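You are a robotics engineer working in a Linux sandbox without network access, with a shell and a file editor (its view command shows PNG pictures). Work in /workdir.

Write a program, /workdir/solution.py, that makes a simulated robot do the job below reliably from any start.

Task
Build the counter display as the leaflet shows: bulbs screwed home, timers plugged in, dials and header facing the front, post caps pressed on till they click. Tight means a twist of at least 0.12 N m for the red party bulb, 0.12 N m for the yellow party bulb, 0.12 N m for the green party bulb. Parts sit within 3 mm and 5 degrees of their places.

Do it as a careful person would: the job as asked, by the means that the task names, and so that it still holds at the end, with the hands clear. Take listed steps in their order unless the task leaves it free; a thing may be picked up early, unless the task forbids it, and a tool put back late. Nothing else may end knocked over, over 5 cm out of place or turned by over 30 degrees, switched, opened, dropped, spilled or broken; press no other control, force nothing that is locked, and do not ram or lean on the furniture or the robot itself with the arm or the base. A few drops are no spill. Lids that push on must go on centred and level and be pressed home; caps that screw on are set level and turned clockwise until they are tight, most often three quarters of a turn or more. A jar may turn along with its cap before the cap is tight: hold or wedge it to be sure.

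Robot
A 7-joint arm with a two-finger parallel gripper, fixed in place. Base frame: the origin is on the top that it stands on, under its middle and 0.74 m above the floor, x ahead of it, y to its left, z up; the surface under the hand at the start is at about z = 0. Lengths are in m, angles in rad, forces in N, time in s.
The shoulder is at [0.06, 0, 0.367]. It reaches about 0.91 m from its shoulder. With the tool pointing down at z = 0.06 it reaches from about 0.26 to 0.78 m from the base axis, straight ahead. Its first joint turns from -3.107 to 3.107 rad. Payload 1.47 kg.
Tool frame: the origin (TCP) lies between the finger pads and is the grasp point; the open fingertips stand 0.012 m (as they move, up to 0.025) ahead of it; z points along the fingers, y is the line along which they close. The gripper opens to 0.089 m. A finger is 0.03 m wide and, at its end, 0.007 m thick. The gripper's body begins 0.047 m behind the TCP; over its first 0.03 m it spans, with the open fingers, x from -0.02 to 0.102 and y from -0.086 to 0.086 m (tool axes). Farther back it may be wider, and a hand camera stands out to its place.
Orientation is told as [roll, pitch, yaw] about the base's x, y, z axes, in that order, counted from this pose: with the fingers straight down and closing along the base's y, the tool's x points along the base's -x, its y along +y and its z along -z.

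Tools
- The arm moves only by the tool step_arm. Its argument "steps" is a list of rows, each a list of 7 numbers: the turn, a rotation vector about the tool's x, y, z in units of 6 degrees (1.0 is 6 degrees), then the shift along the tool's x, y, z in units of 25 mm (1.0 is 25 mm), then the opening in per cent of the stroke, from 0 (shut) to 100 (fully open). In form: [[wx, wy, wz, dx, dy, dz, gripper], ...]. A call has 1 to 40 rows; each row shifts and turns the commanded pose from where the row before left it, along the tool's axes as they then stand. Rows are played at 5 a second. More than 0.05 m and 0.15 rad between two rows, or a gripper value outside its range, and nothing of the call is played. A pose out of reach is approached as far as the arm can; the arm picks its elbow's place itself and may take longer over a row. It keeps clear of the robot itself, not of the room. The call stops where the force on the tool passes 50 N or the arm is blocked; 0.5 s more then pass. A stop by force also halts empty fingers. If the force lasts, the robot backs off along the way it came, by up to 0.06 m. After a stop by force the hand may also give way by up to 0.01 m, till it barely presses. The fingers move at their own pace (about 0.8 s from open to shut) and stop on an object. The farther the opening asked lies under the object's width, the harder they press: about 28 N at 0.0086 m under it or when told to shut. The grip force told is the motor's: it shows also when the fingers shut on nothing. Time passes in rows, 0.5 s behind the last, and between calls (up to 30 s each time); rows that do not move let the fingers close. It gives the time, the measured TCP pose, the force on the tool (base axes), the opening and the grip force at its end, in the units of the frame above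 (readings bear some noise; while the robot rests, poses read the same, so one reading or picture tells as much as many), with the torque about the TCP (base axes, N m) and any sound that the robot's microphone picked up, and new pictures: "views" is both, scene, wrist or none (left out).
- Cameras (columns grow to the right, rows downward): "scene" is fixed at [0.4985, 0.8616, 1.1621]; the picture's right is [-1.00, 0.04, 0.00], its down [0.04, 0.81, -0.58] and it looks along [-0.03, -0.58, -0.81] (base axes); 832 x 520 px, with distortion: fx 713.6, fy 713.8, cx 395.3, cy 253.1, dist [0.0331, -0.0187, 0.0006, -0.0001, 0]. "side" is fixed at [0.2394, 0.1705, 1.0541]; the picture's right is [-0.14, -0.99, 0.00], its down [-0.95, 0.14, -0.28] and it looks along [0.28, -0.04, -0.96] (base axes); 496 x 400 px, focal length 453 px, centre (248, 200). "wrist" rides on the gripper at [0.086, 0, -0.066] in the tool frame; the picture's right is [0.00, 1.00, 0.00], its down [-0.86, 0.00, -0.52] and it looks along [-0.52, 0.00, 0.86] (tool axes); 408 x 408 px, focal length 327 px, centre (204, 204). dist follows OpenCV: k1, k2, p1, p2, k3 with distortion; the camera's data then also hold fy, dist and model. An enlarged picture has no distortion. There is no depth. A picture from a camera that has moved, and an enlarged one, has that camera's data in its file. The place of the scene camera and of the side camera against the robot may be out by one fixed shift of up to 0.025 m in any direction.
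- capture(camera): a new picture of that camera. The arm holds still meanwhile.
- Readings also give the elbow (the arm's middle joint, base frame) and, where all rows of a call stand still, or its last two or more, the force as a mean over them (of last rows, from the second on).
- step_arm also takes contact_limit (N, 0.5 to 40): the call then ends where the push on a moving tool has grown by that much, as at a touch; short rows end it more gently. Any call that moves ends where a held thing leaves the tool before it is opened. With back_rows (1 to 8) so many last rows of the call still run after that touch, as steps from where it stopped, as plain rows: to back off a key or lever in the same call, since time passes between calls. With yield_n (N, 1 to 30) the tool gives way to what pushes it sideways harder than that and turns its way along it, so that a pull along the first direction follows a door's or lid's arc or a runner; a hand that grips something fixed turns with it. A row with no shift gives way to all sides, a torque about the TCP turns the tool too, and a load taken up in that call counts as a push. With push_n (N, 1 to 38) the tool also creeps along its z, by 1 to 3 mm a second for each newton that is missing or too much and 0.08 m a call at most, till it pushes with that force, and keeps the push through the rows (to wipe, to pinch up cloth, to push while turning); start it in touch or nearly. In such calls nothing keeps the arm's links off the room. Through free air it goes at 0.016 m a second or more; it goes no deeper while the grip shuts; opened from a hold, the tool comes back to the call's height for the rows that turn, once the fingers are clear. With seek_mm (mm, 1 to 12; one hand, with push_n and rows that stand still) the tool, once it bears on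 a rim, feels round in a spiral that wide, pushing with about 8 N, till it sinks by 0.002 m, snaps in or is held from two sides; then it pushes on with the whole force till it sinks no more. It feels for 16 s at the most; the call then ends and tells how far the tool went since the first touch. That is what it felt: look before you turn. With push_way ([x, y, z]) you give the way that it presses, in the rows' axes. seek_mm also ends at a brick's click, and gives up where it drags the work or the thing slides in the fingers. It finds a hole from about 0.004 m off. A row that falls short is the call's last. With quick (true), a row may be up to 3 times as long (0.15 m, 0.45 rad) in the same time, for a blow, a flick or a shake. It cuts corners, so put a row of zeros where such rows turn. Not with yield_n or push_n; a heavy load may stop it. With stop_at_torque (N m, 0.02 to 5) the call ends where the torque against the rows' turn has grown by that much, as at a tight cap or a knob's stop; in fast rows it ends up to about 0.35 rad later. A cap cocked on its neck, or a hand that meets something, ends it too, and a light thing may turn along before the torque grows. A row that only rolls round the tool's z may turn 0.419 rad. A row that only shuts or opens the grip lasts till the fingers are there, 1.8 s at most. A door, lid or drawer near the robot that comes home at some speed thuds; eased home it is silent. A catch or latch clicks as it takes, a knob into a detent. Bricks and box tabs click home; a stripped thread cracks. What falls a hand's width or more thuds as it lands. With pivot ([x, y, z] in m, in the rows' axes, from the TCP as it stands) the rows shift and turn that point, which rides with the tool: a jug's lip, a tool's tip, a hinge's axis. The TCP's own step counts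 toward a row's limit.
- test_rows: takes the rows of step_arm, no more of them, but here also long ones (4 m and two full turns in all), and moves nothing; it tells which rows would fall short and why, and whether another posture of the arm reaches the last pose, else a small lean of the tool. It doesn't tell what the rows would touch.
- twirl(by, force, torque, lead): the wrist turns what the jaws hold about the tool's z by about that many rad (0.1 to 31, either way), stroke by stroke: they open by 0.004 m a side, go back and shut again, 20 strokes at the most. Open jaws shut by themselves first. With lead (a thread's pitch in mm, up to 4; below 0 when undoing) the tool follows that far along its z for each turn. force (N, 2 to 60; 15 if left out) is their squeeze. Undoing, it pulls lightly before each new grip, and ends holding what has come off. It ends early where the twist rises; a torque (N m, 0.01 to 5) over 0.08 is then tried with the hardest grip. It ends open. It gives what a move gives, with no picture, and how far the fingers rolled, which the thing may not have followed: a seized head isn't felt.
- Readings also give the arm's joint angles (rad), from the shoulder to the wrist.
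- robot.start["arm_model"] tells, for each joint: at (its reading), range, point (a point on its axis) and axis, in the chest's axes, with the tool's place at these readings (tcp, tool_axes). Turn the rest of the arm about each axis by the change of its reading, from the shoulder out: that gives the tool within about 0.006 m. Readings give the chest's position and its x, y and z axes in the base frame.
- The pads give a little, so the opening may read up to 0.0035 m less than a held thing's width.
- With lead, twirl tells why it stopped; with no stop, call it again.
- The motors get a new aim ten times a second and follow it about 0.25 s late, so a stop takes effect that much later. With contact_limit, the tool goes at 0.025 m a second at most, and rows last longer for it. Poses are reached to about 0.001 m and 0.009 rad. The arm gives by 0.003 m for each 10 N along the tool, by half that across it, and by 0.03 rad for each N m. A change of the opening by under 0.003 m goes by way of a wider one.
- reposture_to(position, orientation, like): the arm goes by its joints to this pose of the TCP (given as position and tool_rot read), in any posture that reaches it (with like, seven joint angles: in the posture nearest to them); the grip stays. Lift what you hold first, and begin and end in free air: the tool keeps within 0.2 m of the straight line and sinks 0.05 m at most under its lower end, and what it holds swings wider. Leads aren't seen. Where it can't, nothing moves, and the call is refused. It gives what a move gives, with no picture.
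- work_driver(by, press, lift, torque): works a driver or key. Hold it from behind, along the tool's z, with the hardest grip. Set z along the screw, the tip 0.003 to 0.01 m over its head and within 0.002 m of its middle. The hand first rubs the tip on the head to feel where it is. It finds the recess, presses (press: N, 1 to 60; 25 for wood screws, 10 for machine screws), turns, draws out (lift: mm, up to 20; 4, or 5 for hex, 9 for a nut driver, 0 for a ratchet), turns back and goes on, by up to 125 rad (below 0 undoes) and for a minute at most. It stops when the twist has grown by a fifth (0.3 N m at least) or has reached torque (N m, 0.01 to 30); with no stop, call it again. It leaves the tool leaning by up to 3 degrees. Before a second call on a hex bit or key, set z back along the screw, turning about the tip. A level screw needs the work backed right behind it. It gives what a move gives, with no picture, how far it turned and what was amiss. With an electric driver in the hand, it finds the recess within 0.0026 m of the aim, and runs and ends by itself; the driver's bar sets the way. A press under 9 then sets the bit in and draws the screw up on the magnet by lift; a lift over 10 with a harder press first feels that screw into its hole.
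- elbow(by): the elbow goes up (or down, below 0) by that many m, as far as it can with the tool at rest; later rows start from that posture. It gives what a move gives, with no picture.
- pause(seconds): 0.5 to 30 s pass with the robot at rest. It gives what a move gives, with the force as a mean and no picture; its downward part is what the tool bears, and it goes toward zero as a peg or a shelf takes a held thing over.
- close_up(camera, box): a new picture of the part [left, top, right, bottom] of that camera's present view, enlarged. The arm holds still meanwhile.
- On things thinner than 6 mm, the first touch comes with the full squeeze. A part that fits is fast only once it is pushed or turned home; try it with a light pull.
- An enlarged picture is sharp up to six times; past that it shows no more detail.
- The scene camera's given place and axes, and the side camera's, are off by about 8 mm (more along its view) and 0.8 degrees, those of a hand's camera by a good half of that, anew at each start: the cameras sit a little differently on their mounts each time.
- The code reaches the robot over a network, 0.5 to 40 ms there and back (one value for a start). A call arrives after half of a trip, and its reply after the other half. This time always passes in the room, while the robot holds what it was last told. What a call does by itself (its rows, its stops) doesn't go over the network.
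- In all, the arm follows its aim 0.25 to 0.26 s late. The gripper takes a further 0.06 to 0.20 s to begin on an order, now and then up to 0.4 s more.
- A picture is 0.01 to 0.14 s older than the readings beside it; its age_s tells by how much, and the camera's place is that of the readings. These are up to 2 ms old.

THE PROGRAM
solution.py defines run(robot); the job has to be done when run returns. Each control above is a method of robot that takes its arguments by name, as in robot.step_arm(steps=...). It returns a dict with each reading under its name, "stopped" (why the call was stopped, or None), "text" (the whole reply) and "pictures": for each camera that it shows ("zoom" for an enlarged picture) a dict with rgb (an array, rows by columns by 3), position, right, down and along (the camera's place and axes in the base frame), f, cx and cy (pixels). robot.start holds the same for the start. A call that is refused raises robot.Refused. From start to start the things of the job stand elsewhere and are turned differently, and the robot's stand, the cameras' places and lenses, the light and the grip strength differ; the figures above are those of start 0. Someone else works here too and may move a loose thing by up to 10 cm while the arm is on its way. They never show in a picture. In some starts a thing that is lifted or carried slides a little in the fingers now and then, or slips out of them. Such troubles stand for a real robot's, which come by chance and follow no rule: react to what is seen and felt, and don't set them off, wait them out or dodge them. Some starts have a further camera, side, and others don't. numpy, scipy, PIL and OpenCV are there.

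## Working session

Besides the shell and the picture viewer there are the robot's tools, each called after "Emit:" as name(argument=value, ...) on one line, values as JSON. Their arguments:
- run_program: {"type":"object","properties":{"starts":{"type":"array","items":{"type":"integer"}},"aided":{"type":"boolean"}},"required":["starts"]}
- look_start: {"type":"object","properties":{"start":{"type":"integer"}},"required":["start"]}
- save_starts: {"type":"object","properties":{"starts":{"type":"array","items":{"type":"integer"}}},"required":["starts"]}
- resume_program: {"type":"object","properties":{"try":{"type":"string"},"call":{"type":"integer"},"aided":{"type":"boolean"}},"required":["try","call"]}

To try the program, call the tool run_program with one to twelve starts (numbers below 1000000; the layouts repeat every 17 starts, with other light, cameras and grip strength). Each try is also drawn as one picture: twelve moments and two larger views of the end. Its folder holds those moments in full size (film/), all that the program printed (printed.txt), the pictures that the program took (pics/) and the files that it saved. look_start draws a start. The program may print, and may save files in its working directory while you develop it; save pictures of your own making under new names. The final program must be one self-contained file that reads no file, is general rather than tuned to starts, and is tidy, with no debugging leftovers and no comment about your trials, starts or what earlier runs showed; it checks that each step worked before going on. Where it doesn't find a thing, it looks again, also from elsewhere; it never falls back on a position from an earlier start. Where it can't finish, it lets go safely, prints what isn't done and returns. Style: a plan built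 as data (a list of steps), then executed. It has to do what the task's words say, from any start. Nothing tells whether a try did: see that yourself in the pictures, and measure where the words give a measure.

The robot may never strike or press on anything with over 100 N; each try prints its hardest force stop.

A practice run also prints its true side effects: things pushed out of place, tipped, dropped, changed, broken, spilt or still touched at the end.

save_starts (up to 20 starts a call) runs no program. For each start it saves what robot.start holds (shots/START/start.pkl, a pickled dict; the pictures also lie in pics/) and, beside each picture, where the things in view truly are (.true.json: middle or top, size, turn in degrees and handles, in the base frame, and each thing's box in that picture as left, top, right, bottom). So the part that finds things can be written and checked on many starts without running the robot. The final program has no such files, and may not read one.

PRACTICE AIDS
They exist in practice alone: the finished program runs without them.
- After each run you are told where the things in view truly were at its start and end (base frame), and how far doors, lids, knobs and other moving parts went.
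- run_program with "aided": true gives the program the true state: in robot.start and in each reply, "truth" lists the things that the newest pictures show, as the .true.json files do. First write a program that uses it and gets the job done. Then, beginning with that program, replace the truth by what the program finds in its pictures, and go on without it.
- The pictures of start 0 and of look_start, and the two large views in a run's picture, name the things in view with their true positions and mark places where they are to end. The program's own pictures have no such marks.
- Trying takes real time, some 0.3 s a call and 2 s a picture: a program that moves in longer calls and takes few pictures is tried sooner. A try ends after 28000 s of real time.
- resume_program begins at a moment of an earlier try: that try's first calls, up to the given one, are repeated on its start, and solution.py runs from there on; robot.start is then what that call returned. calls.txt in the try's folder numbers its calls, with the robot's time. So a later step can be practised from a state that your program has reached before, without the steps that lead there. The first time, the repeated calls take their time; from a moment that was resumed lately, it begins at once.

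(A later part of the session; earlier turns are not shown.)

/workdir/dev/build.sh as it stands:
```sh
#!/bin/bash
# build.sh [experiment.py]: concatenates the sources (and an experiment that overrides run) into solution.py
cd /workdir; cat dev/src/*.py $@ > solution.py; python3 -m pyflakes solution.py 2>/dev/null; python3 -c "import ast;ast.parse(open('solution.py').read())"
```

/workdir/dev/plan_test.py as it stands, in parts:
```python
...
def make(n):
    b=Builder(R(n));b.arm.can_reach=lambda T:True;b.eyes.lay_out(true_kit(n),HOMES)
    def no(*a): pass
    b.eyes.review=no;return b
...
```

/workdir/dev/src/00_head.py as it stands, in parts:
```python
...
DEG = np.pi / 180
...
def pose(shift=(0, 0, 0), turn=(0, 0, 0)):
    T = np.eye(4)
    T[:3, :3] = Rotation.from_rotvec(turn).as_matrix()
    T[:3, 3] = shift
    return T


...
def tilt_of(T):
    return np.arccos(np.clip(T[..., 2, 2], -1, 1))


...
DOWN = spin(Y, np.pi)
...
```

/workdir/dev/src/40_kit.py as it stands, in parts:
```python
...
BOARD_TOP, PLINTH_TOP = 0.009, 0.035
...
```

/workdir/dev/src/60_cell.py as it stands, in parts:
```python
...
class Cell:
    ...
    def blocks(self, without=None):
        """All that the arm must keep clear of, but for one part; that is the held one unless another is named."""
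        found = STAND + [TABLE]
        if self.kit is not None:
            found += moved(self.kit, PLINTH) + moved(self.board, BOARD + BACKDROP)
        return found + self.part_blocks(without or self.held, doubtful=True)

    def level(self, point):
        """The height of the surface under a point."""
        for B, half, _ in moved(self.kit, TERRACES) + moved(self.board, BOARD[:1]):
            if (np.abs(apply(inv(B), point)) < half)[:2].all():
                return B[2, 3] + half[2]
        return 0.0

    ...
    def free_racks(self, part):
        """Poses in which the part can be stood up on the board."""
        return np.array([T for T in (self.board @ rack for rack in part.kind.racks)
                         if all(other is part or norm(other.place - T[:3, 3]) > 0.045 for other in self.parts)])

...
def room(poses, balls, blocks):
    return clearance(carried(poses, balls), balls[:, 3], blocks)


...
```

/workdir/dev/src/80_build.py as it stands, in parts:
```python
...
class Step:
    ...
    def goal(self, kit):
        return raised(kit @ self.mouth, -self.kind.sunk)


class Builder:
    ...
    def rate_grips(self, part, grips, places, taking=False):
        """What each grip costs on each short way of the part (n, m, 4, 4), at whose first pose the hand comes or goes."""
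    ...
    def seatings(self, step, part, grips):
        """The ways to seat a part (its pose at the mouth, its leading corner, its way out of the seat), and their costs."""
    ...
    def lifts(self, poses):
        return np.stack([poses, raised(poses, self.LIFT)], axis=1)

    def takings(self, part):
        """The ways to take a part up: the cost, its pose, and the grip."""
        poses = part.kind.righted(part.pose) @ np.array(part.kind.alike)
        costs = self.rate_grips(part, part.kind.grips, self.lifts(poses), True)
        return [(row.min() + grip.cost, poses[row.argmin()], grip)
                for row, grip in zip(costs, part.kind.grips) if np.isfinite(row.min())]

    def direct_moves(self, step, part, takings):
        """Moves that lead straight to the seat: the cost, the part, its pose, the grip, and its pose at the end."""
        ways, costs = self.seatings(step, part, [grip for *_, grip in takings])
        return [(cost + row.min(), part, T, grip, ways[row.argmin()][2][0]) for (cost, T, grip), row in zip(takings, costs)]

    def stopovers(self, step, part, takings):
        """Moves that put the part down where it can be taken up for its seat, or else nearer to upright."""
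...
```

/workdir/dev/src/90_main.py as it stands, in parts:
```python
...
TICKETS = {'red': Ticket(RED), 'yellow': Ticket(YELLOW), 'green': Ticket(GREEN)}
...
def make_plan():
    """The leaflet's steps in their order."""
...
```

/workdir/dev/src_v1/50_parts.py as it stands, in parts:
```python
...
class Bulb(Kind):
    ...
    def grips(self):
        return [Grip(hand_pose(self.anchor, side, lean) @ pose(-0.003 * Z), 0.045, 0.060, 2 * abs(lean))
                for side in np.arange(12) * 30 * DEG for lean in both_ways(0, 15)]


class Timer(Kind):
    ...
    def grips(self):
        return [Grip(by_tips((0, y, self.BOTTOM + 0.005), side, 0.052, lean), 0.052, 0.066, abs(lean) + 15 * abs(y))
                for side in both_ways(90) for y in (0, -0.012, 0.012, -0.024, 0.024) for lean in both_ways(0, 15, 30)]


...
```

```bash
cd /workdir && cat dev/src/70_eyes.py; cat dev/plan_test.py
```

```text
# ---------------------------------------------------------------- looking with the hand camera

def is_sound(result, support=0.5):
    return result.support > support and result.count >= 20


def settle(views, kind, guess, slide):
    """The pose of a part that lies near the guess and in the same way, and the fit."""
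    pivot, play, along = guess @ pose(kind.anchor), kind.play, 0.01
    if tilt_of(guess) > 0.3:
        pivot, play = pose(pivot[:3, 3]), (1e-4, 1e-4, 1e-4, 0.2)
    elif isinstance(kind, Card) and abs(unit(apply(inv(pivot), views[0].pose[:3, 3]))[1]) < 0.25:
        along = 0.0002
    return fit_pose(views, kind.outline, guess, (along, 0.01, play[0]), play[1:],
                    (0.003, 0.002, 0.0012, 0.0007, 0.0005), slide, pivot)


def recognise(views, kind, guesses, refine, trust=1.15):
    """Refines the guesses, trusting the later ones less; gives the best pose and its fit, or None."""
    best, least = None, 0
    for found, result in map(refine, guesses):
        if is_sound(result) and result.merit > least and all(kind.faces_right(view, found) for view in views):
            best, least = (found, result), trust * result.merit
    return best


def likeness(view, kind, T, reach):
    """A quick measure of how well the part shows within reach of T."""
    seen = inv(view.pose) @ T
    shape = kind.outline(inv(seen)[:3, 3])[::2]
    shape = shape[view.sees(apply(T, shape[:, :3]))]
    if len(shape) < 10:
        return -1
    scale = view.focal[0] / apply(seen, kind.anchor)[2]
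    return best_shift(view, shape, *edge_pixels(view, shape, seen), reach * scale, 8)[1] * len(shape) ** 0.3


def peaks(view, kind, marks):
    """The middles of the patches in which the marks of a part crowd, the densest first."""
    scale = view.focal[0] / norm(view.on_level(view.centre, 0.04) - view.pose[:3, 3])
    marks = cv2.GaussianBlur(marks, (0, 0), kind.blur * scale)
    span = scale * norm(np.ptp(kind.balls[:, :3], axis=0))
    pixels = np.stack(np.meshgrid(*map(np.arange, view.size)), -1)
    for _ in range(12):
        top = np.unravel_index(marks.argmax(), marks.shape)
        if marks[top] < 0.04:
            return
        near = norm(pixels - pixels[top], axis=2) < max(0.8 * span, 2 * kind.blur * scale)
        labels = cv2.connectedComponents((near & (marks > 0.4 * marks[top])).astype(np.uint8))[1]
        patch = labels == labels[top]
        yield pixels[patch].mean(0)
        marks[cv2.GaussianBlur(patch.astype(np.float32), (0, 0), kind.blur * scale) > 0.05] = 0


class Sieve:
    """Finds the poses of a part that some views suggest, by rating a great many at once."""
    WAYS, SIGHTS, CHANCE = 16, unit(np.random.default_rng(0).normal(size=(300, 3))), np.random.default_rng(1)

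    def __init__(self, kind, views, weights):
        self.kind, self.views = kind, views
        shapes = [kind.outline(kind.anchor + 0.25 * sight) for sight in self.SIGHTS]
        self.sizes = np.array([len(shape) for shape in shapes]) ** 0.3
        shapes = np.array([shape[np.linspace(0, len(shape) - 1, 40).astype(int)] for shape in shapes], np.float32)
        self.points = shapes[..., :3] - kind.anchor.astype(np.float32)
        planes = np.cross(self.points - 0.25 * self.SIGHTS[:, None], shapes[..., 3:6])
        self.tangents = shapes[..., 3:6] * np.sign((planes * shapes[..., 6:9]).sum(-1, keepdims=True), dtype=np.float32)
        mixes, sorts = np.unique(shapes[..., 9:].reshape(-1, 4), axis=0, return_inverse=True)
        self.layers = self.WAYS * sorts.reshape(shapes.shape[:2])
        self.traces = [np.dstack([self.trace(view, mix[:3], mix[3]) for mix in mixes]) * weight[..., None]
                       for view, weight in zip(views, weights)]

    def trace(self, view, mix, either):
        """For each pixel and each outward direction: how clearly an edge of that sort shows."""
        rgb = cv2.GaussianBlur(view.rgb, (0, 0), 1.0)
        down, right = np.gradient(rgb @ mix) / (12 + rgb.mean(-1))
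        angles = np.linspace(0, 2 * np.pi, self.WAYS, endpoint=False, dtype=np.float32)
        fall = -right[..., None] * np.cos(angles) - down[..., None] * np.sin(angles)
        aslant = np.abs(np.roll(fall, self.WAYS // 4, axis=2))
        return np.sqrt(ramp((np.abs(fall) if either else fall) - 1.5 * aslant, 0.004, 0.06))

    @staticmethod
    def spread(trace, reach):
        """Lets each edge count within a reach, in pixels, but only as far as it stands out from its surroundings."""
        size = int(2 * reach) | 1
        near = cv2.blur(cv2.dilate(trace, np.ones((size, size))), (size, size))
        return near - cv2.blur(near, (6 * size, 6 * size))

    def rate(self, maps, rotations, places):
        """How well the part shows in each of these rotations, with its anchor at these places."""
        scores = 0
        for view, layers in zip(self.views, maps):
            sights = (np.einsum('ni,nij->nj', view.pose[:3, 3] - places, rotations) @ self.SIGHTS.T).argmax(1)
            turned = (rotations.transpose(0, 2, 1) @ view.pose[:3, :3]).astype(np.float32)
            points = self.points[sights] @ turned + apply(inv(view.pose), places)[:, None].astype(np.float32)
            (x, y, z), (u, v, w) = np.moveaxis(points, 2, 0), np.moveaxis(self.tangents[sights] @ turned, 2, 0)
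            ways = np.rint(np.arctan2(z * u - x * w, y * w - z * v) * (self.WAYS / 2 / np.pi)).astype(int) % self.WAYS
            column, row = (np.clip(across / z * float(focal) + float(middle) + 0.5, 0, size - 1).astype(int)
                           for across, focal, middle, size in zip((x, y), view.focal, view.centre, view.size))
            scores = scores + layers[row, column, self.layers[sights] + ways].mean(1) * self.sizes[sights]
        return scores

    def scatter(self, centre, level, count):
        """Random poses round a point: a quarter rest on the level, the others are turned any way and may be above it."""
        kind, chance = self.kind, self.CHANCE
        rests = np.array([rest[:3, :3] for _, rest in kind.rests])[chance.integers(len(kind.rests), size=count)]
        rests = Rotation.from_rotvec(chance.uniform(0, 2 * np.pi, (count, 1)) * Z).as_matrix() @ rests
        leaning = np.arange(count) % 4 > 0
        rotations = np.where(leaning[:, None, None], Rotation.random(count, chance).as_matrix(), rests)
        heights = np.max([np.abs(rotations[:, 2]) @ half + rounding - rotations[:, 2] @ (B[:3, 3] - kind.anchor)
                          for B, half, rounding in kind.blocks], axis=0)
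        return rotations, np.c_[centre[:2] + 1.3 * kind.blur * chance.normal(size=(count, 2)),
                                level + heights + leaning * chance.uniform(0, 0.04, count)]

    def guesses(self, centre, level):
        """The likeliest poses round a point; ever fewer of them climb on ever sharper maps."""
        kind, chance = self.kind, self.CHANCE
        rotations, places = self.scatter(centre, level, 150000)
        lever = np.ptp(kind.balls[:, :3], axis=0).max() / 2 + 0.01
        for tolerance, count, rounds in ((0.004, 1500, 60), (0.002, 250, 120), (0.001, 60, 160)):
            maps = [self.spread(trace, tolerance * view.focal[0] / norm(centre - view.pose[:3, 3]))
                    for view, trace in zip(self.views, self.traces)]
            scores = np.concatenate([self.rate(maps, rotations[i:i + 2000], places[i:i + 2000])
                                     for i in range(0, len(places), 2000)])
            best = np.argsort(-scores)[:count]
            rotations, places, scores = rotations[best], places[best], scores[best]
            for _ in range(rounds):
                turn, shift = chance.normal(size=(2, count, 3)) * tolerance * chance.uniform(0.2, 2, (count, 1))
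                turned, shifted = Rotation.from_rotvec(turn / lever).as_matrix() @ rotations, places + shift
                rating = self.rate(maps, turned, shifted)
                better = rating > scores
                rotations[better], places[better], scores[better] = turned[better], shifted[better], rating[better]
        found = []
        for i in np.argsort(-scores):
            T = pose(places[i], Rotation.from_matrix(rotations[i]).as_rotvec()) @ pose(-kind.anchor)
            if not any(is_near(kind.nearest(T, other), other, 0.005, 12 * DEG) for other in found):
                found.append(T)
        return found[:5]


def make_out(views, kind, guesses):
    """The pose near one of the guesses that the views bear out best, and the fit; or None."""
    def refine(guess):
        return fit_pose(views, kind.outline, guess, 0.01, 0.2, (0.003, 0.002, 0.0012, 0.0007, 0.0005),
                        pivot=guess @ pose(kind.anchor))

    best, _ = max(map(refine, guesses), key=lambda pair: pair[1].merit)
    return recognise(views, kind, best @ np.array(kind.lookalike), refine, 1.0)


class Eyes:
    """Finds the kit and its parts, and sees how a part lies in the hand."""

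    def __init__(self, cell):
        self.cell, self.arm = cell, cell.arm
        self.mount, self.balance = np.eye(4), 1.0
        self.blemishes = []

    def view(self, box=None):
        view = View(self.arm.picture(box), self.mount, self.balance)
        view.fingers = moved(self.arm.tool, finger_blocks(self.arm.gap))
        if self.cell.held:
            self.cell.held.pose = self.arm.tool @ self.cell.hold
        return view

    def focus(self, view, part=None):
        """Sets what may hide a part, or else the plinth, in this view."""
        cell = self.cell
        view.screens = view.fingers + cell.part_blocks(part)
        if part:
            view.screens += moved(cell.kit, PLINTH) + moved(cell.board, BOARD[1:])
        return view

    def viewpoints(self, point, distance, sides, slant, part, margin):
        """The few best poses of the tool for a view of a point."""
        cell = self.cell
        aim = apply(CAMERA_IN_TOOL, distance * unit(np.array((0, -0.08, 1))))
        ways = np.array(list(itertools.product(np.arange(12) * 30 * DEG, np.array((-20, -5, 10, 25)) * DEG)))
        poses = np.array([hand_pose(point, *way) @ pose(-aim) for way in ways])
        costs = cell.rate(poses[:, None], self.arm.balls(), cell.blocks(), margin)
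        costs += 2 * np.abs(27 * DEG - ways[:, 1] - slant)
        if sides is not None:
            costs += 1.5 * np.abs(wrap(ways[:, :1] - sides)).min(1)
        if part:
            spots = apply(part.pose, part.kind.balls[:, :3])
            costs += [3 * screened(eye, spots, cell.blocks(part)).mean() for eye in (poses @ CAMERA_IN_TOOL)[:, :3, 3]]
        return [poses[i] for i in np.argsort(costs)[:4] if np.isfinite(costs[i])]

    def look_at(self, point, distance, sides=None, slant=20 * DEG, part=None, margin=0.015):
        """A view of a point: if it can be had, from that distance, one of those azimuths and that far off the vertical."""
        for farther in (0, 0.06, 0.13, 0.22):
            for goal in self.viewpoints(point, distance + farther, sides, slant, part, margin):
                try:
                    self.cell.travel(goal)
                    return self.view()
                except Lost:
                    raise
                except Trouble:
                    continue
        raise Trouble('there is no place to look from')

    def glance(self):
        """The kit's rough pose from the fixed cameras; the arm makes way for them if it has to."""
        arm = self.arm
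        cameras = [name for name in ('scene', 'side') if name in arm.robot.start['pictures']]
        for swing in (0, 0.9, -0.9, 0.01):
            if swing:
                self.cell.travel(hand_pose((0.06 + 0.33 * np.cos(swing), 0.33 * np.sin(swing), 0.42), swing))
            for name in cameras + ['wrist']:
                kit = find_plinth(View(arm.robot.capture(camera=name)['pictures'][name]))
                if kit is not None:
                    yield kit

    def survey(self, homes):
        """Finds the kit, measures the hand camera's mount on the plinth, and looks where the parts are."""
        cell = self.cell
        for kit in self.glance():
            self.lay_out(kit, homes)
            first = self.look_at(apply(kit, 0.05 * Z), 0.38, slant=10 * DEG, margin=0.06)
            kit = find_plinth(first)
            if kit is not None:
                break
        else:
            raise Trouble('the plinth is not to be seen')
        self.lay_out(kit, homes)
        self.balance = white_balance(first, kit)
        views, heading = [first], azimuth(kit[:, 0])
        for at, distance, side, slant in (((0.27, 0.07, 0.05), 0.34, 180, 15), ((0.13, 0, 0.06), 0.17, 90, 30),
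                                          ((0, -0.01, 0.06), 0.19, 200, 30), ((-0.13, 0, 0.06), 0.17, 0, 30),
                                          ((-0.27, 0.07, 0.08), 0.36, 0, 20)):
            views.append(self.look_at(apply(cell.kit, at), distance, heading + side * DEG, slant * DEG, margin=0.03))
            self.align(views)
        if self.align(views).support < 0.5:
            raise Trouble('the pictures of the plinth do not agree')
        self.lay_out(cell.kit, homes)
        overviews = [views[1] if apply(inv(cell.kit), part.place)[0] > 0 else views[-1] for part in cell.parts]
        for part, view in zip(cell.parts, overviews):
            self.track(part, view)
        for part, view in zip(cell.parts, overviews):
            if not part.seen:
                self.search(part, view)
        if all(part.seen for part in cell.parts):
            self.blemishes = [(view, cv2.dilate(self.marks(view), np.ones((5, 5)))) for view in views[:2] + views[-1:]]

    def lay_out(self, kit, homes):
        self.cell.kit = self.cell.board = kit
        self.cell.parts = [Part(kind, kit @ home) for kind, home in homes]

    def align(self, views):
        """Refines the kit's pose and the camera's mount on all views so far."""
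        for view in views:
            self.focus(view)
        self.cell.kit, self.mount, result = calibrate(
            views, self.cell.kit, self.mount, (0.01, 0.01, 1e-5, 1e-5, 1e-5, 0.03), (0.005,) * 3 + (0.012,) * 3, 0.012)
        for view in views:
            view.pose = view.given @ self.mount
        return result

    def check_plinth(self, view):
        """Follows the plinth if it has shifted a little; False if it is not where it was."""
        kit, result = fit_pose([self.focus(view)], plinth_outline, self.cell.kit, (0.002, 0.002, 1e-6),
                               (1e-6, 1e-6, 0.003), (0.003, 0.0015, 0.0008, 0.0005))
        if result.support > 0.5 and result.count > 40:
            self.cell.move_kit(kit)
        return result.support > 0.5 or result.tried < 40

    def refind_plinth(self):
        cell = self.cell
        for side in np.arange(3) * 120 * DEG:
            view = self.focus(self.look_at(apply(cell.kit, 0.05 * Z), 0.34, side, 10 * DEG, margin=0.04))
            fits = [fit_pose([view], plinth_outline, guess, (0.01, 0.01, 1e-6), (1e-6, 1e-6, 0.05),
                             (0.005, 0.003, 0.002, 0.001, 0.0006), 0.02) for guess in [cell.kit] + plinth_guesses(view)]
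            kit, result = max(fits, key=lambda pair: pair[1].merit)
            if result.support > 0.55 and result.count > 40:
                return cell.move_kit(kit)
        raise Trouble('the plinth is not to be seen')

    def track(self, part, view):
        """Whether a view shows the part about where it was; its pose is then brought up to date."""
        kind, views = part.kind, [self.focus(view, part)]
        guesses = kind.bedded(part.pose, self.cell.level(part.place)) @ np.array(kind.doubts)
        found = recognise(views, kind, guesses, lambda guess: settle(views, kind, guess, 0.008))
        part.seen = bool(found) and is_sound(found[1], 0.65 if tilt_of(found[0]) < 0.3 else 0.55)
        if part.seen:
            part.pose = found[0]
        return part.seen

    def unclaimed(self, view, part=None):
        """A picture of how likely a stray part is to show at each pixel, given the known things."""
        cell, eye = self.cell, view.pose[:3, 3]
        pixels = np.stack(np.meshgrid(np.arange(1, view.size[0], 3), np.arange(1, view.size[1], 3)), -1)
        points = view.on_level(pixels, -0.003).reshape(-1, 3)

        def shadow(blocks, operation=cv2.MORPH_DILATE):
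            mask = screened(eye, points, blocks).reshape(pixels.shape[:2])
            return cv2.morphologyEx(mask.astype(np.uint8), operation, np.ones((4, 4)))

        known = shadow(view.fingers + STAND + moved(cell.board, BACKDROP[:2]) + cell.part_blocks(part))
        if not (part and part.kind.colour):
            known |= shadow(moved(cell.kit, FITTINGS + ROSES) + moved(cell.board, BOARD[1:] + LABEL))
            for B, half, _ in moved(cell.kit, PLINTH[-1:]) + moved(cell.board, BOARD[:1]):
                known |= shadow([(B, half, 0)], cv2.MORPH_GRADIENT)
                known |= shadow([(raised(B, half[2]), half * (1, 1, 0.01), 0)], cv2.MORPH_GRADIENT)
            for earlier, blemishes in self.blemishes:
                known |= earlier.look_up(blemishes, view.on_level(pixels, BOARD_TOP)) > 0.3
        return cv2.resize((1 - known) * (0.3 + 0.7 * shadow(moved(cell.board, BOARD[:1]))), tuple(view.size))

    def marks(self, view, part=None):
        """A picture of what hints at a stray part: its colour, or else the edges of something grey."""
        if part and part.kind.colour:
            return part.kind.colour.paint(view.rgb) * self.unclaimed(view, part)
        light = np.log(view.rgb.mean(-1) + 15)
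        sharp, soft = (np.hypot(*np.gradient(cv2.GaussianBlur(light, (0, 0), size))) for size in (1.0, 4.0))
        grey = cv2.dilate(ramp(view.rgb.min(-1) / (view.rgb.max(-1) + 10), 0.6, 0.7), np.ones((5, 5)))
        return ramp(sharp - soft, 0.005, 0.015) * grey * self.unclaimed(view, part)

    def study(self, part, centre):
        """Looks from several sides at what lies near a point; True if that is the part, whose pose is then known.

        A cap that lies on its side gets a further look, at one end, to tell its mouth from its top.
        """
        kind, views, pixels = part.kind, [], []
        for side in (0, 120 * DEG, 240 * DEG):
            aim = np.r_[centre[:2], max(centre[2], kind.anchor[2])]
            view = self.focus(self.look_at(aim, 0.19 + kind.anchor[2], side, 30 * DEG), part)
            pixel = next((pixel for pixel in peaks(view, kind, self.marks(view, part))
                          if norm(view.on_level(pixel, centre[2]) - centre) < 0.04 + kind.anchor[2]), None)
            if pixel is not None:
                views, pixels = views + [view], pixels + [pixel]
                centre = meeting(views, pixels, centre)
            if not views:
                return False
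            if len(views) > 1 and self.identify(part, views, centre):
                if isinstance(kind, Cap) and abs(part.pose[2, 2]) < 0.6:
                    ends = azimuth(part.pose[:, 2]) + np.array((0, np.pi))
                    views.append(self.focus(self.look_at(part.place, 0.16, ends, 50 * DEG, part), part))
                    self.identify(part, views, part.place)
                return True
        return False

    def identify(self, part, views, centre):
        """Whether some views show the part near a point.  It is only taken to lean if that fits clearly better."""
        kind = part.kind
        sieve = Sieve(kind, views, [np.float32(0.4 + 0.6 * (self.unclaimed(view, part) > 0.15)) for view in views])
        found = make_out(views, kind, sieve.guesses(centre, self.cell.level(centre)))
        if found:
            level = self.cell.level(apply(found[0], kind.anchor))
            resting = settle(views, kind, kind.bedded(found[0], level, 4), 0.002)
            T, result = resting if resting[1].merit > 0.85 * found[1].merit else found
            if is_sound(result, 0.78 if len(views) < 3 else 0.62) and self.is_possible(part, T):
                part.pose, part.seen = kind.bedded(nearest(T, kind.twins, part.pose), level), True
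        return part.seen

    def is_possible(self, part, T):
        """Whether a part can be at this pose: near the board, not sunk into anything, and not in another's place."""
        cell, place, balls = self.cell, apply(T, part.kind.anchor), part.kind.balls
        solids = [TABLE] + moved(cell.kit, PLINTH[-1:]) + moved(cell.board, BOARD[:1])
        return (cell.is_near_board(place) and room(T[None], balls, solids)[0] > -0.007
                and all(norm(place - other.place) > 0.012 for other in cell.parts if other.seen and other is not part))

    def spot(self, part, view, tried):
        """Studies the places in a view that hint at a part, but for those already tried; True if it is found."""
        for pixel in itertools.islice(peaks(view, part.kind, self.marks(view, part)), 3):
            point = view.on_level(pixel, 0.035)
            if self.cell.is_near_board(point) and all(norm(point - other) > 0.03 for other in tried):
                tried.append(point)
                if self.study(part, point):
                    return True
        return False

    def search(self, part, view=None):
        """Looks for a part: in the given view, from round where it was, and then all over the board."""
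        cell, tried, part.seen = self.cell, [], False
        near = np.r_[part.place[:2], 0.04]
        stations = sorted((apply(cell.board, (x, y, 0.04)) for y in (0.1, -0.15) for x in (-0.35, 0, 0.35)),
                          key=lambda point: norm(point - near))
        for i, point in enumerate([None] * bool(view) + [near] * 2 + stations):
            with contextlib.suppress(Trouble):
                if point is not None:
                    cell.open_to(STROKE)
                    view = self.look_at(point, 0.28 + part.kind.anchor[2] if point is near else 0.38, 2.2 * i, 15 * DEG)
                if self.track(part, view) or self.spot(part, view, tried):
                    return

    def retrace(self, part, haunts):
        """Looks whether a part that left the fingers right over one of its haunts has dropped into it."""
        fallen = raised(part.pose, self.cell.level(part.place) - part.pose[2, 3])
        for T in haunts:
            if norm((T - fallen)[:2, 3]) < 0.02:
                part.pose = T
                self.cell.open_to(STROKE)
                if self.track(part, self.look_at(part.place, 0.2 + part.kind.anchor[2], slant=40 * DEG, part=part)):
                    return
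        part.pose = fallen

    def face(self, part):
        """Looks at the face of a standing card, since its edge does not show where it is along its length."""
        if part.seen and tilt_of(part.pose) < 0.3:
            sides = azimuth(part.pose[:, 1]) + np.array((0, np.pi))
            view = self.look_at(part.place, 0.16 + 2.5 * part.kind.anchor[2], sides, 40 * DEG, part)
            if not self.track(part, view):
                self.search(part, view)

    def review(self, point):
        """Looks whether the loose parts round a point are still where they were."""
        self.cell.open_to(STROKE)
        view = self.look_at(point, 0.3)
        near = [part for part in self.cell.parts if not part.fitted and norm(part.place - point) < 0.13]
        for part in [part for part in near if not self.track(part, view)]:
            self.search(part, view)

    def check_hold(self, view, rolls):
        """Measures how the part lies between the pads, where it can slide down and turn."""
        cell, part, tool = self.cell, self.cell.held, self.arm.tool
        kind, seen, view = part.kind, inv(self.arm.camera @ self.mount), self.focus(view, part)
        plumb = pose(0.012 * Z, np.arctan2(-tool[2, 0], -tool[2, 2]) * Y)
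        free = (0.002 * kind.sway, 0.0002, 0.003, 0.001 + 0.2 * max(rolls), kind.sway / 8, 0.001)

        def shifted(hold, values):
            return plumb @ nudge(values) @ inv(plumb) @ hold

        def measure(views, hold, reaches, slide=0.0):
            result = fit([(self.focus(each, part), kind.outline, lambda values: seen @ shifted(hold, values))
                          for each in views], free, reaches, slide)
            return shifted(hold, result.values), result

        def rating(pair):
            change = inv(plumb) @ pair[0] @ inv(cell.hold) @ plumb
            across, _, down = change[:3, 3]
            doubt = 25 * (abs(across) + max(-down, 0)) + 4 * abs(down) + 0.5 * norm(turn_of(change))
            return pair[1].merit * pair[1].support * (1 - doubt)

        trials = [shifted(cell.hold, (0, 0, slide, roll, swing, 0)) for roll in rolls
                  for slide in (0, 0.006, 0.012, 0.018) for swing in np.linspace(-kind.sway, kind.sway, 17)]
        trials.sort(key=lambda trial: -likeness(view, kind, tool @ trial, 0.004))
        fits = ([measure([view], cell.hold, (0.0012, 0.0012, 0.0007))]
                + [measure([view], trial, (0.002, 0.0012, 0.0007), 0.004) for trial in trials[:8]])
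        hold, result = max(fits, key=rating)
        if is_sound(result):
            points = apply(tool @ hold, kind.outline(inv(seen @ hold)[:3, 3])[:, :3])
            points = points[view.sees(points)]
            rows = view.project(points)[:, 1]
            views = [view, self.view(view.box_around(points[rows < rows.min() + 60], 25))]
            closer, result = max((measure(views, hold, (0.001, 0.0006, 0.0004)) for hold, _ in fits), key=rating)
            cell.carry(part, closer if is_sound(result, 0.4) else hold)

    def shows_home(self, part, goal, views):
        """Whether the views show a part at its goal, to within 3 mm and 5 degrees."""
        kind, views = part.kind, [self.focus(view, part) for view in views]
        goal = nearest(goal, kind.alike + kind.twins, part.pose)
        believed = nearest(goal, kind.lookalike, part.pose)
        found = recognise(views, kind, [believed], lambda guess: fit_pose(
            views, kind.outline, guess, (0.0001, 0.0001, 0.006), kind.wobble, (0.004, 0.003, 0.002, 0.0012, 0.0007, 0.0005)))
        part.seen = bool(found)
        if part.seen:
            part.pose = found[0]
        return part.seen and misplacement(kind, part.pose, goal) < 1

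    def inspect(self, part, goal):
        """Looks, from several sides if need be, whether a part is at its goal."""
        kind, views = part.kind, []
        front = azimuth(self.cell.kit[:, 1]) + np.array((0, np.pi))
        for turn in (0.8, -0.8, 0) if isinstance(kind, Ticket) else (0, 0.7, -0.7):
            sides = front + turn if turn or isinstance(kind, Card) else None
            distance = 0.13 + 2 * kind.anchor[2] * (1 + 0.7 * bool(views))
            part.seen = True
            views.append(self.look_at(apply(goal, kind.anchor), distance, sides, 45 * DEG, part))
            if self.shows_home(part, goal, views):
                return True
        return False


def misplacement(kind, T, goal):
    """How far a part is from its place, as a share of what is allowed.  It cannot lie deeper than its seat."""
    x, y, z = apply(T, kind.anchor) - apply(goal, kind.anchor)
    return max(norm((x, y, max(z, 0))) / 0.003, apart(T, goal)[1] / (5 * DEG))


from util import *
class R:
    def __init__(s,n): s.start=pickle.load(open(f'/workdir/shots/{n}/start.pkl','rb'))
def make(n):
    b=Builder(R(n));b.arm.can_reach=lambda T:True;b.eyes.lay_out(true_kit(n),HOMES)
    def no(*a): pass
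    b.eyes.review=no;return b
def desc(b,r):
    p,g,s=r;return 'lean %d seat %d w%d d%.0f%s'%(round(tilt_of(g.on(p.pose)@DOWN)/DEG),round(tilt_of(g.tool@DOWN)/DEG),1000*g.width,g.cost*10,'' if s is None else ' STOP %s tilt %d'%((1000*apply(inv(b.cell.kit),s[:3,3])[:2]).round(),tilt_of(s)/DEG))
def through(b,step,part=None):
    out=[]
    for k in range(4):
        t=time.time()
        try: r=b.choose(step)
        except Trouble as e: out.append('FAIL');break
        out.append(desc(b,r)+' (%.0fs)'%(time.time()-t))
        if r[2] is None: break
        r[0].pose=r[2]
    else: out.append('LOOP')
    return out,r[0] if 'FAIL' not in out else None
if __name__=='__main__':
  for n in map(int,sys.argv[1:]):
    b=make(n);print('layout',n,end=': ')
    for step in make_plan():
        out,p=through(b,step);print(step.title.split()[-1],*out,end=' | ')
        if p: p.pose=step.goal(b.cell.kit);p.fitted=True
        if step.finish=='screw_home':
            globe=apply(raised(step.goal(b.cell.kit),.006),step.kind.anchor);o=azimuth(globe-b.arm.chain.shoulder)
            T=np.array([hand_pose(globe,o+s) for s in (1.5,0,-1.5,-2)]);q,ok=b.arm.chain.solve(T)
            print('screw',ok.all(),'%.0f'%(1000*room(T,hand_balls(.056),b.cell.blocks(p)).min()),len(b.cell.exits(raised(T[0],.06),q[0],hand_balls(.056),b.cell.blocks())),end=' | ')
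    print()
```

```bash
cd /workdir/dev && export OMP_NUM_THREADS=1 && bash build.sh 2>/dev/null; cd /workdir && bash dev/build.sh && cd dev && cat > t_tmp.py <<'EOF'
from plan_test import *
rng=np.random.default_rng(1)
n=int(sys.argv[1]);b=make(n);plan=make_plan()
def travel(T): b.arm.tool=T
for step in plan:
    parts=[p for p in b.cell.parts if p.kind is step.kind and not p.fitted]
    if step.kind in TICKETS.values():
        p=parts[0];home=p.place*(1,1,0)
        for k in range(2):
            stage,rest=step.kind.rests[1+k]
            for _ in range(200):
                p.pose=pose(home+(*(rng.uniform((-.04,-.06),(.08,.06))),BOARD_TOP),rng.uniform(0,7)*Z)@rest
                if b.cell.level(p.place)==BOARD_TOP and room(p.pose[None],p.kind.balls,[k for k in b.cell.blocks(p) if k[0][2,3]>.005])[0]>.003: break
            step.part=p
            print(step.title,k)
            kind=step.kind
            seat=b.seatings(step,p,kind.grips)[1].min(1);racks=b.cell.free_racks(p)
            rk=b.rate_grips(p,kind.grips,b.lifts(racks)).min(1)
            if k==0:
                print('  seat finite',[(i,round(tilt_of(g.tool@DOWN)/DEG),round(1000*g.width)) for i,g in enumerate(kind.grips) if np.isfinite(seat[i])])
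                print('  rack finite',[(i,round(tilt_of(g.tool@DOWN)/DEG),round(1000*g.width)) for i,g in enumerate(kind.grips) if np.isfinite(rk[i]) and tilt_of(g.tool@DOWN)>30*DEG])
            for it in range(3):
                tk=b.takings(p)
                print('    takings',[(kind.grips.index(g) if 0 else [id(x) for x in kind.grips].index(id(g)),round(c,1)) for c,T,g in tk][:40])
                if not tk: break
                d=sorted(b.direct_moves(step,p,tk),key=lambda m:m[0])
                if np.isfinite(d[0][0]): print('    direct',d[0][0]);break
                m=sorted(b.stopovers(step,p,tk),key=lambda m:m[0])
                print('    ',[(round(x[0],1),[id(y) for y in kind.grips].index(id(x[3])),round(tilt_of(x[4])/DEG)) for x in m[:6]],[(round(x[0],1),[id(y) for y in kind.grips].index(id(x[3]))) for x in m if tilt_of(x[4])<.3][:4])
                p.pose=m[0][4]
    p=parts[0];p.pose=step.goal(b.cell.kit);p.fitted=True
    if step.title=='slot in the yellow ticket': break
EOF
python t_tmp.py 14
```

```text
slot in the red ticket 0
  seat finite [(0, 32, 3), (1, 32, 3), (2, 32, 3), (3, 24, 3), (4, 24, 3), (5, 24, 3), (14, 12, 3), (15, 24, 3), (16, 24, 3), (17, 24, 3), (18, 32, 3), (19, 32, 3), (20, 32, 3), (21, 32, 3), (22, 32, 3), (23, 32, 3), (24, 24, 3), (25, 24, 3), (26, 24, 3), (29, 12, 3), (36, 24, 3), (37, 24, 3), (38, 24, 3), (39, 32, 3), (40, 32, 3), (41, 32, 3), (45, 17, 50), (46, 17, 50), (47, 17, 50), (48, 14, 50), (49, 14, 50), (50, 14, 50), (57, 9, 50), (58, 9, 50), (59, 9, 50), (60, 14, 50), (61, 14, 50), (62, 14, 50), (63, 17, 50), (64, 17, 50), (65, 17, 50), (67, 25, 50), (68, 25, 50), (69, 25, 50), (70, 25, 50), (71, 25, 50), (72, 17, 50), (73, 17, 50), (74, 17, 50), (75, 14, 50), (76, 14, 50), (77, 14, 50), (78, 9, 50), (79, 9, 50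), (80, 9, 50), (87, 14, 50), (88, 14, 50), (89, 14, 50), (90, 17, 50), (91, 17, 50), (92, 17, 50), (95, 25, 50)]
  rack finite [(0, 32, 3), (1, 32, 3), (2, 32, 3), (18, 32, 3), (19, 32, 3), (20, 32, 3), (21, 32, 3), (22, 32, 3), (23, 32, 3), (39, 32, 3), (40, 32, 3), (41, 32, 3), (98, 30, 50), (99, 30, 50), (100, 37, 50), (101, 37, 50), (126, 30, 50), (127, 30, 50), (128, 37, 50), (129, 37, 50)]
    takings [(261, np.float64(9.8)), (277, np.float64(10.1))]
     [(np.float64(31.1), 261, 90), (np.float64(31.2), 277, 90)] []
    takings [(129, np.float64(8.7)), (131, np.float64(8.2)), (133, np.float64(7.5)), (135, np.float64(7.0)), (137, np.float64(7.3)), (141, np.float64(9.6)), (143, np.float64(9.1)), (145, np.float64(8.5)), (147, np.float64(7.5)), (149, np.float64(7.0)), (151, np.float64(7.2)), (165, np.float64(8.0)), (167, np.float64(8.2)), (169, np.float64(7.9)), (171, np.float64(9.8)), (173, np.float64(9.5)), (175, np.float64(9.1)), (189, np.float64(8.9)), (191, np.float64(9.0)), (195, np.float64(10.7)), (197, np.float64(10.3)), (213, np.float64(8.9)), (215, np.float64(9.2)), (217, np.float64(8.8)), (219, np.float64(10.7)), (221, np.float64(10.4)), (237, np.float64(9.7)), (239, np.float64(9.8)), (243, np.float64(11.5)), (245, np.float64(11.1)), (261, np.float64(9.7)), (263, np.float64(10.2)), (265, np.float64(9.7)), (267, np.float64(11.5)), (269, np.float64(11.4)), (277, np.float64(10.3)), (279, np.float64(10.2)), (285, np.float64(10.3)), (287, np.float64(10.2)), (293, np.float64(10.2))]
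     [(np.float64(28.0), 135, 90), (np.float64(28.2), 149, 90), (np.float64(28.3), 151, 90), (np.float64(28.3), 137, 90), (np.float64(29.5), 147, 90), (np.float64(30.7), 129, 0)] [(np.float64(30.7), 129), (np.float64(inf), 133), (np.float64(inf), 131)]
    takings [(129, np.float64(8.6)), (131, np.float64(8.1)), (133, np.float64(7.4)), (135, np.float64(6.9)), (137, np.float64(7.1)), (141, np.float64(10.0)), (143, np.float64(9.5)), (145, np.float64(8.9)), (147, np.float64(7.7)), (149, np.float64(7.2)), (151, np.float64(7.2)), (165, np.float64(9.5)), (167, np.float64(9.0)), (171, np.float64(8.5)), (173, np.float64(8.2)), (189, np.float64(10.4)), (191, np.float64(10.0)), (197, np.float64(9.2)), (199, np.float64(8.8)), (213, np.float64(10.4)), (215, np.float64(9.9)), (219, np.float64(9.0)), (221, np.float64(9.0)), (237, np.float64(11.3)), (239, np.float64(10.9)), (245, np.float64(10.2)), (247, np.float64(9.7)), (261, np.float64(11.3)), (263, np.float64(10.7)), (267, np.float64(9.8)), (269, np.float64(9.8)), (277, np.float64(10.2)), (279, np.float64(10.3)), (285, np.float64(10.2)), (287, np.float64(10.3)), (293, np.float64(10.1)), (295, np.float64(10.2))]
     [(np.float64(27.9), 135, 90), (np.float64(28.2), 137, 90), (np.float64(28.3), 151, 90), (np.float64(28.4), 149, 90), (np.float64(29.1), 133, 90), (np.float64(30.6), 129, 0)] [(np.float64(30.6), 129), (np.float64(inf), 133), (np.float64(inf), 131)]
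slot in the red ticket 1
    takings [(109, np.float64(7.1)), (121, np.float64(7.5)), (123, np.float64(7.2)), (155, np.float64(8.0)), (157, np.float64(8.3)), (159, np.float64(8.4)), (161, np.float64(8.1)), (177, np.float64(9.0)), (179, np.float64(8.9)), (181, np.float64(9.2)), (183, np.float64(9.3)), (185, np.float64(9.0)), (187, np.float64(8.8)), (205, np.float64(9.4)), (207, np.float64(9.5)), (225, np.float64(9.9)), (227, np.float64(9.7)), (229, np.float64(10.1)), (231, np.float64(10.2)), (233, np.float64(9.8)), (235, np.float64(9.7))]
     [(np.float64(28.1), 109, 90), (np.float64(28.3), 123, 90), (np.float64(28.7), 121, 90), (np.float64(29.1), 161, 90), (np.float64(29.2), 155, 90)] []
    takings [(101, np.float64(8.6)), (103, np.float64(8.1)), (105, np.float64(7.4)), (107, np.float64(6.9)), (109, np.float64(7.1)), (111, np.float64(10.4)), (113, np.float64(10.0)), (115, np.float64(9.5)), (117, np.float64(8.9)), (119, np.float64(7.7)), (121, np.float64(7.2)), (123, np.float64(7.2)), (153, np.float64(9.5)), (155, np.float64(9.0)), (159, np.float64(8.5)), (161, np.float64(8.2)), (177, np.float64(10.4)), (179, np.float64(9.9)), (183, np.float64(9.0)), (185, np.float64(9.0)), (201, np.float64(10.4)), (203, np.float64(10.0)), (209, np.float64(9.2)), (211, np.float64(8.8)), (225, np.float64(11.3)), (227, np.float64(10.7)), (231, np.float64(9.8)), (233, np.float64(9.8)), (249, np.float64(11.3)), (251, np.float64(10.9)), (257, np.float64(10.2)), (259, np.float64(9.7)), (273, np.float64(10.2)), (275, np.float64(10.3)), (281, np.float64(10.2)), (283, np.float64(10.3)), (289, np.float64(10.1)), (291, np.float64(10.2))]
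     [(np.float64(13.0), 101, 0), (np.float64(27.9), 107, 90), (np.float64(28.2), 109, 90), (np.float64(28.3), 123, 90), (np.float64(28.4), 121, 90), (np.float64(29.1), 105, 90)] [(np.float64(13.0), 101), (np.float64(inf), 105), (np.float64(inf), 103)]
    takings [(15, np.float64(1.2)), (16, np.float64(1.4)), (17, np.float64(1.8)), (18, np.float64(1.9)), (19, np.float64(1.8)), (20, np.float64(2.3)), (21, np.float64(1.7)), (22, np.float64(1.6)), (23, np.float64(2.1)), (24, np.float64(1.2)), (25, np.float64(1.3)), (26, np.float64(1.8)), (27, np.float64(0.8)), (28, np.float64(1.2)), (29, np.float64(1.7)), (30, np.float64(0.2)), (31, np.float64(0.7)), (32, np.float64(1.2)), (57, np.float64(2.9)), (58, np.float64(3.3)), (59, np.float64(3.7)), (60, np.float64(3.3)), (61, np.float64(3.7)), (62, np.float64(4.2)), (63, np.float64(3.3)), (64, np.float64(3.7)), (65, np.float64(4.1)), (68, np.float64(4.1)), (71, np.float64(4.0)), (72, np.float64(3.2)), (73, np.float64(3.6)), (74, np.float64(4.1)), (75, np.float64(3.3)), (76, np.float64(3.6)), (77, np.float64(4.1)), (78, np.float64(2.8)), (79, np.float64(3.2)), (80, np.float64(3.6)), (96, np.float64(4.5)), (97, np.float64(5.5))]
    direct 1.9883296398241481
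slot in the yellow ticket 0
  seat finite [(16, 24, 3), (17, 24, 3), (45, 17, 50), (46, 17, 50), (47, 17, 50), (69, 25, 50), (70, 25, 50), (71, 25, 50), (72, 17, 50), (73, 17, 50), (74, 17, 50), (75, 14, 50), (76, 14, 50), (77, 14, 50)]
  rack finite [(0, 32, 3), (1, 32, 3), (2, 32, 3), (18, 32, 3), (19, 32, 3), (20, 32, 3), (21, 32, 3), (22, 32, 3), (23, 32, 3), (39, 32, 3), (40, 32, 3), (41, 32, 3), (98, 30, 50), (99, 30, 50), (100, 37, 50), (101, 37, 50), (126, 30, 50), (127, 30, 50), (128, 37, 50), (129, 37, 50)]
    takings [(133, np.float64(7.5)), (135, np.float64(7.4)), (151, np.float64(6.9)), (165, np.float64(8.9)), (167, np.float64(8.0)), (169, np.float64(7.9)), (171, np.float64(8.3)), (173, np.float64(8.0)), (175, np.float64(9.0)), (193, np.float64(8.8)), (195, np.float64(9.2)), (213, np.float64(9.7)), (215, np.float64(8.9)), (217, np.float64(8.8)), (219, np.float64(9.2)), (221, np.float64(9.0)), (223, np.float64(9.8)), (261, np.float64(10.4)), (263, np.float64(9.7)), (265, np.float64(9.6)), (267, np.float64(10.1)), (269, np.float64(9.8)), (271, np.float64(10.5)), (287, np.float64(9.9))]
     [(np.float64(28.1), 151, 90), (np.float64(28.4), 135, 90), (np.float64(29.2), 173, 90), (np.float64(29.3), 167, 90), (np.float64(29.3), 133, 90), (np.float64(inf), 133, 0)] [(np.float64(inf), 133)]
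    takings [(129, np.float64(8.6)), (131, np.float64(8.1)), (133, np.float64(7.4)), (135, np.float64(6.9)), (137, np.float64(7.2)), (145, np.float64(8.9)), (147, np.float64(7.8)), (149, np.float64(7.2)), (151, np.float64(7.3)), (165, np.float64(9.6)), (167, np.float64(9.2)), (169, np.float64(8.6)), (171, np.float64(8.5)), (173, np.float64(8.3)), (175, np.float64(7.9)), (189, np.float64(10.5)), (191, np.float64(10.2)), (197, np.float64(9.3)), (199, np.float64(8.8)), (213, np.float64(10.5)), (215, np.float64(10.0)), (217, np.float64(9.2)), (219, np.float64(9.1)), (221, np.float64(9.0)), (237, np.float64(11.3)), (239, np.float64(11.1)), (243, np.float64(10.8)), (245, np.float64(10.3)), (247, np.float64(9.7)), (261, np.float64(11.3)), (263, np.float64(10.8)), (265, np.float64(10.3)), (267, np.float64(9.8)), (269, np.float64(9.8)), (277, np.float64(10.3)), (279, np.float64(10.4)), (285, np.float64(10.3)), (287, np.float64(10.3)), (293, np.float64(10.2)), (295, np.float64(10.3))]
     [(np.float64(18.9), 129, 0), (np.float64(27.9), 135, 90), (np.float64(28.4), 137, 90), (np.float64(28.5), 149, 90), (np.float64(28.5), 151, 90), (np.float64(29.2), 133, 90)] [(np.float64(18.9), 129), (np.float64(inf), 133), (np.float64(inf), 131)]
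    takings [(0, np.float64(1.7)), (1, np.float64(1.6)), (2, np.float64(2.1)), (3, np.float64(1.2)), (4, np.float64(1.3)), (5, np.float64(1.8)), (6, np.float64(0.8)), (7, np.float64(1.2)), (8, np.float64(1.7)), (9, np.float64(0.2)), (10, np.float64(0.7)), (11, np.float64(1.2)), (36, np.float64(1.2)), (37, np.float64(1.4)), (38, np.float64(1.8)), (39, np.float64(1.9)), (40, np.float64(1.8)), (41, np.float64(2.3)), (44, np.float64(4.0)), (45, np.float64(3.2)), (46, np.float64(3.6)), (47, np.float64(4.1)), (48, np.float64(3.3)), (49, np.float64(3.6)), (50, np.float64(4.1)), (51, np.float64(2.8)), (52, np.float64(3.2)), (53, np.float64(3.6)), (84, np.float64(2.9)), (85, np.float64(3.3)), (86, np.float64(3.7)), (87, np.float64(3.3)), (88, np.float64(3.7)), (89, np.float64(4.2)), (90, np.float64(3.3)), (91, np.float64(3.7)), (92, np.float64(4.1)), (95, np.float64(4.1)), (124, np.float64(4.5)), (125, np.float64(5.5))]
    direct 13.125097848830226
slot in the yellow ticket 1
    takings [(153, np.float64(8.5)), (163, np.float64(7.9)), (177, np.float64(9.4)), (187, np.float64(8.8)), (253, np.float64(10.6)), (255, np.float64(10.7))]
     [(np.float64(29.1), 163, 90), (np.float64(30.1), 153, 90), (np.float64(31.0), 177, 90), (np.float64(33.5), 253, 90), (np.float64(37.1), 187, 90)] []
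    takings [(99, np.float64(9.1)), (101, np.float64(8.7)), (103, np.float64(8.3)), (105, np.float64(7.6)), (107, np.float64(7.0)), (109, np.float64(7.3)), (117, np.float64(9.8)), (119, np.float64(8.3)), (121, np.float64(7.6)), (123, np.float64(7.4)), (153, np.float64(8.9)), (155, np.float64(8.5)), (161, np.float64(8.3)), (163, np.float64(7.9)), (177, np.float64(9.8)), (179, np.float64(9.3)), (185, np.float64(9.1)), (201, np.float64(9.8)), (203, np.float64(9.5)), (209, np.float64(9.4)), (211, np.float64(8.8)), (225, np.float64(10.7)), (227, np.float64(10.1)), (233, np.float64(9.9)), (249, np.float64(10.7)), (251, np.float64(10.5)), (257, np.float64(10.3)), (259, np.float64(9.7)), (273, np.float64(10.4)), (275, np.float64(10.5)), (281, np.float64(10.4)), (283, np.float64(10.5)), (289, np.float64(10.2)), (291, np.float64(10.3))]
     [(np.float64(15.8), 99, 0), (np.float64(16.2), 101, 0), (np.float64(28.1), 107, 90), (np.float64(28.4), 109, 90), (np.float64(28.6), 123, 90), (np.float64(28.9), 121, 90)] [(np.float64(15.8), 99), (np.float64(16.2), 101), (np.float64(inf), 105), (np.float64(inf), 103)]
    takings [(15, np.float64(1.2)), (16, np.float64(1.4)), (17, np.float64(1.8)), (18, np.float64(1.9)), (19, np.float64(1.8)), (20, np.float64(2.3)), (21, np.float64(1.7)), (22, np.float64(1.6)), (23, np.float64(2.1)), (24, np.float64(1.2)), (25, np.float64(1.3)), (26, np.float64(1.8)), (27, np.float64(0.8)), (28, np.float64(1.2)), (29, np.float64(1.7)), (30, np.float64(0.2)), (31, np.float64(0.7)), (32, np.float64(1.2)), (57, np.float64(2.9)), (58, np.float64(3.3)), (59, np.float64(3.7)), (60, np.float64(3.3)), (61, np.float64(3.7)), (62, np.float64(4.2)), (63, np.float64(3.3)), (64, np.float64(3.7)), (65, np.float64(4.1)), (68, np.float64(4.1)), (71, np.float64(4.0)), (72, np.float64(3.2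)), (73, np.float64(3.6)), (74, np.float64(4.1)), (75, np.float64(3.3)), (76, np.float64(3.6)), (77, np.float64(4.1)), (78, np.float64(2.8)), (79, np.float64(3.2)), (80, np.float64(3.6)), (96, np.float64(4.5)), (97, np.float64(5.5))]
    direct 5.1250978488302295
```

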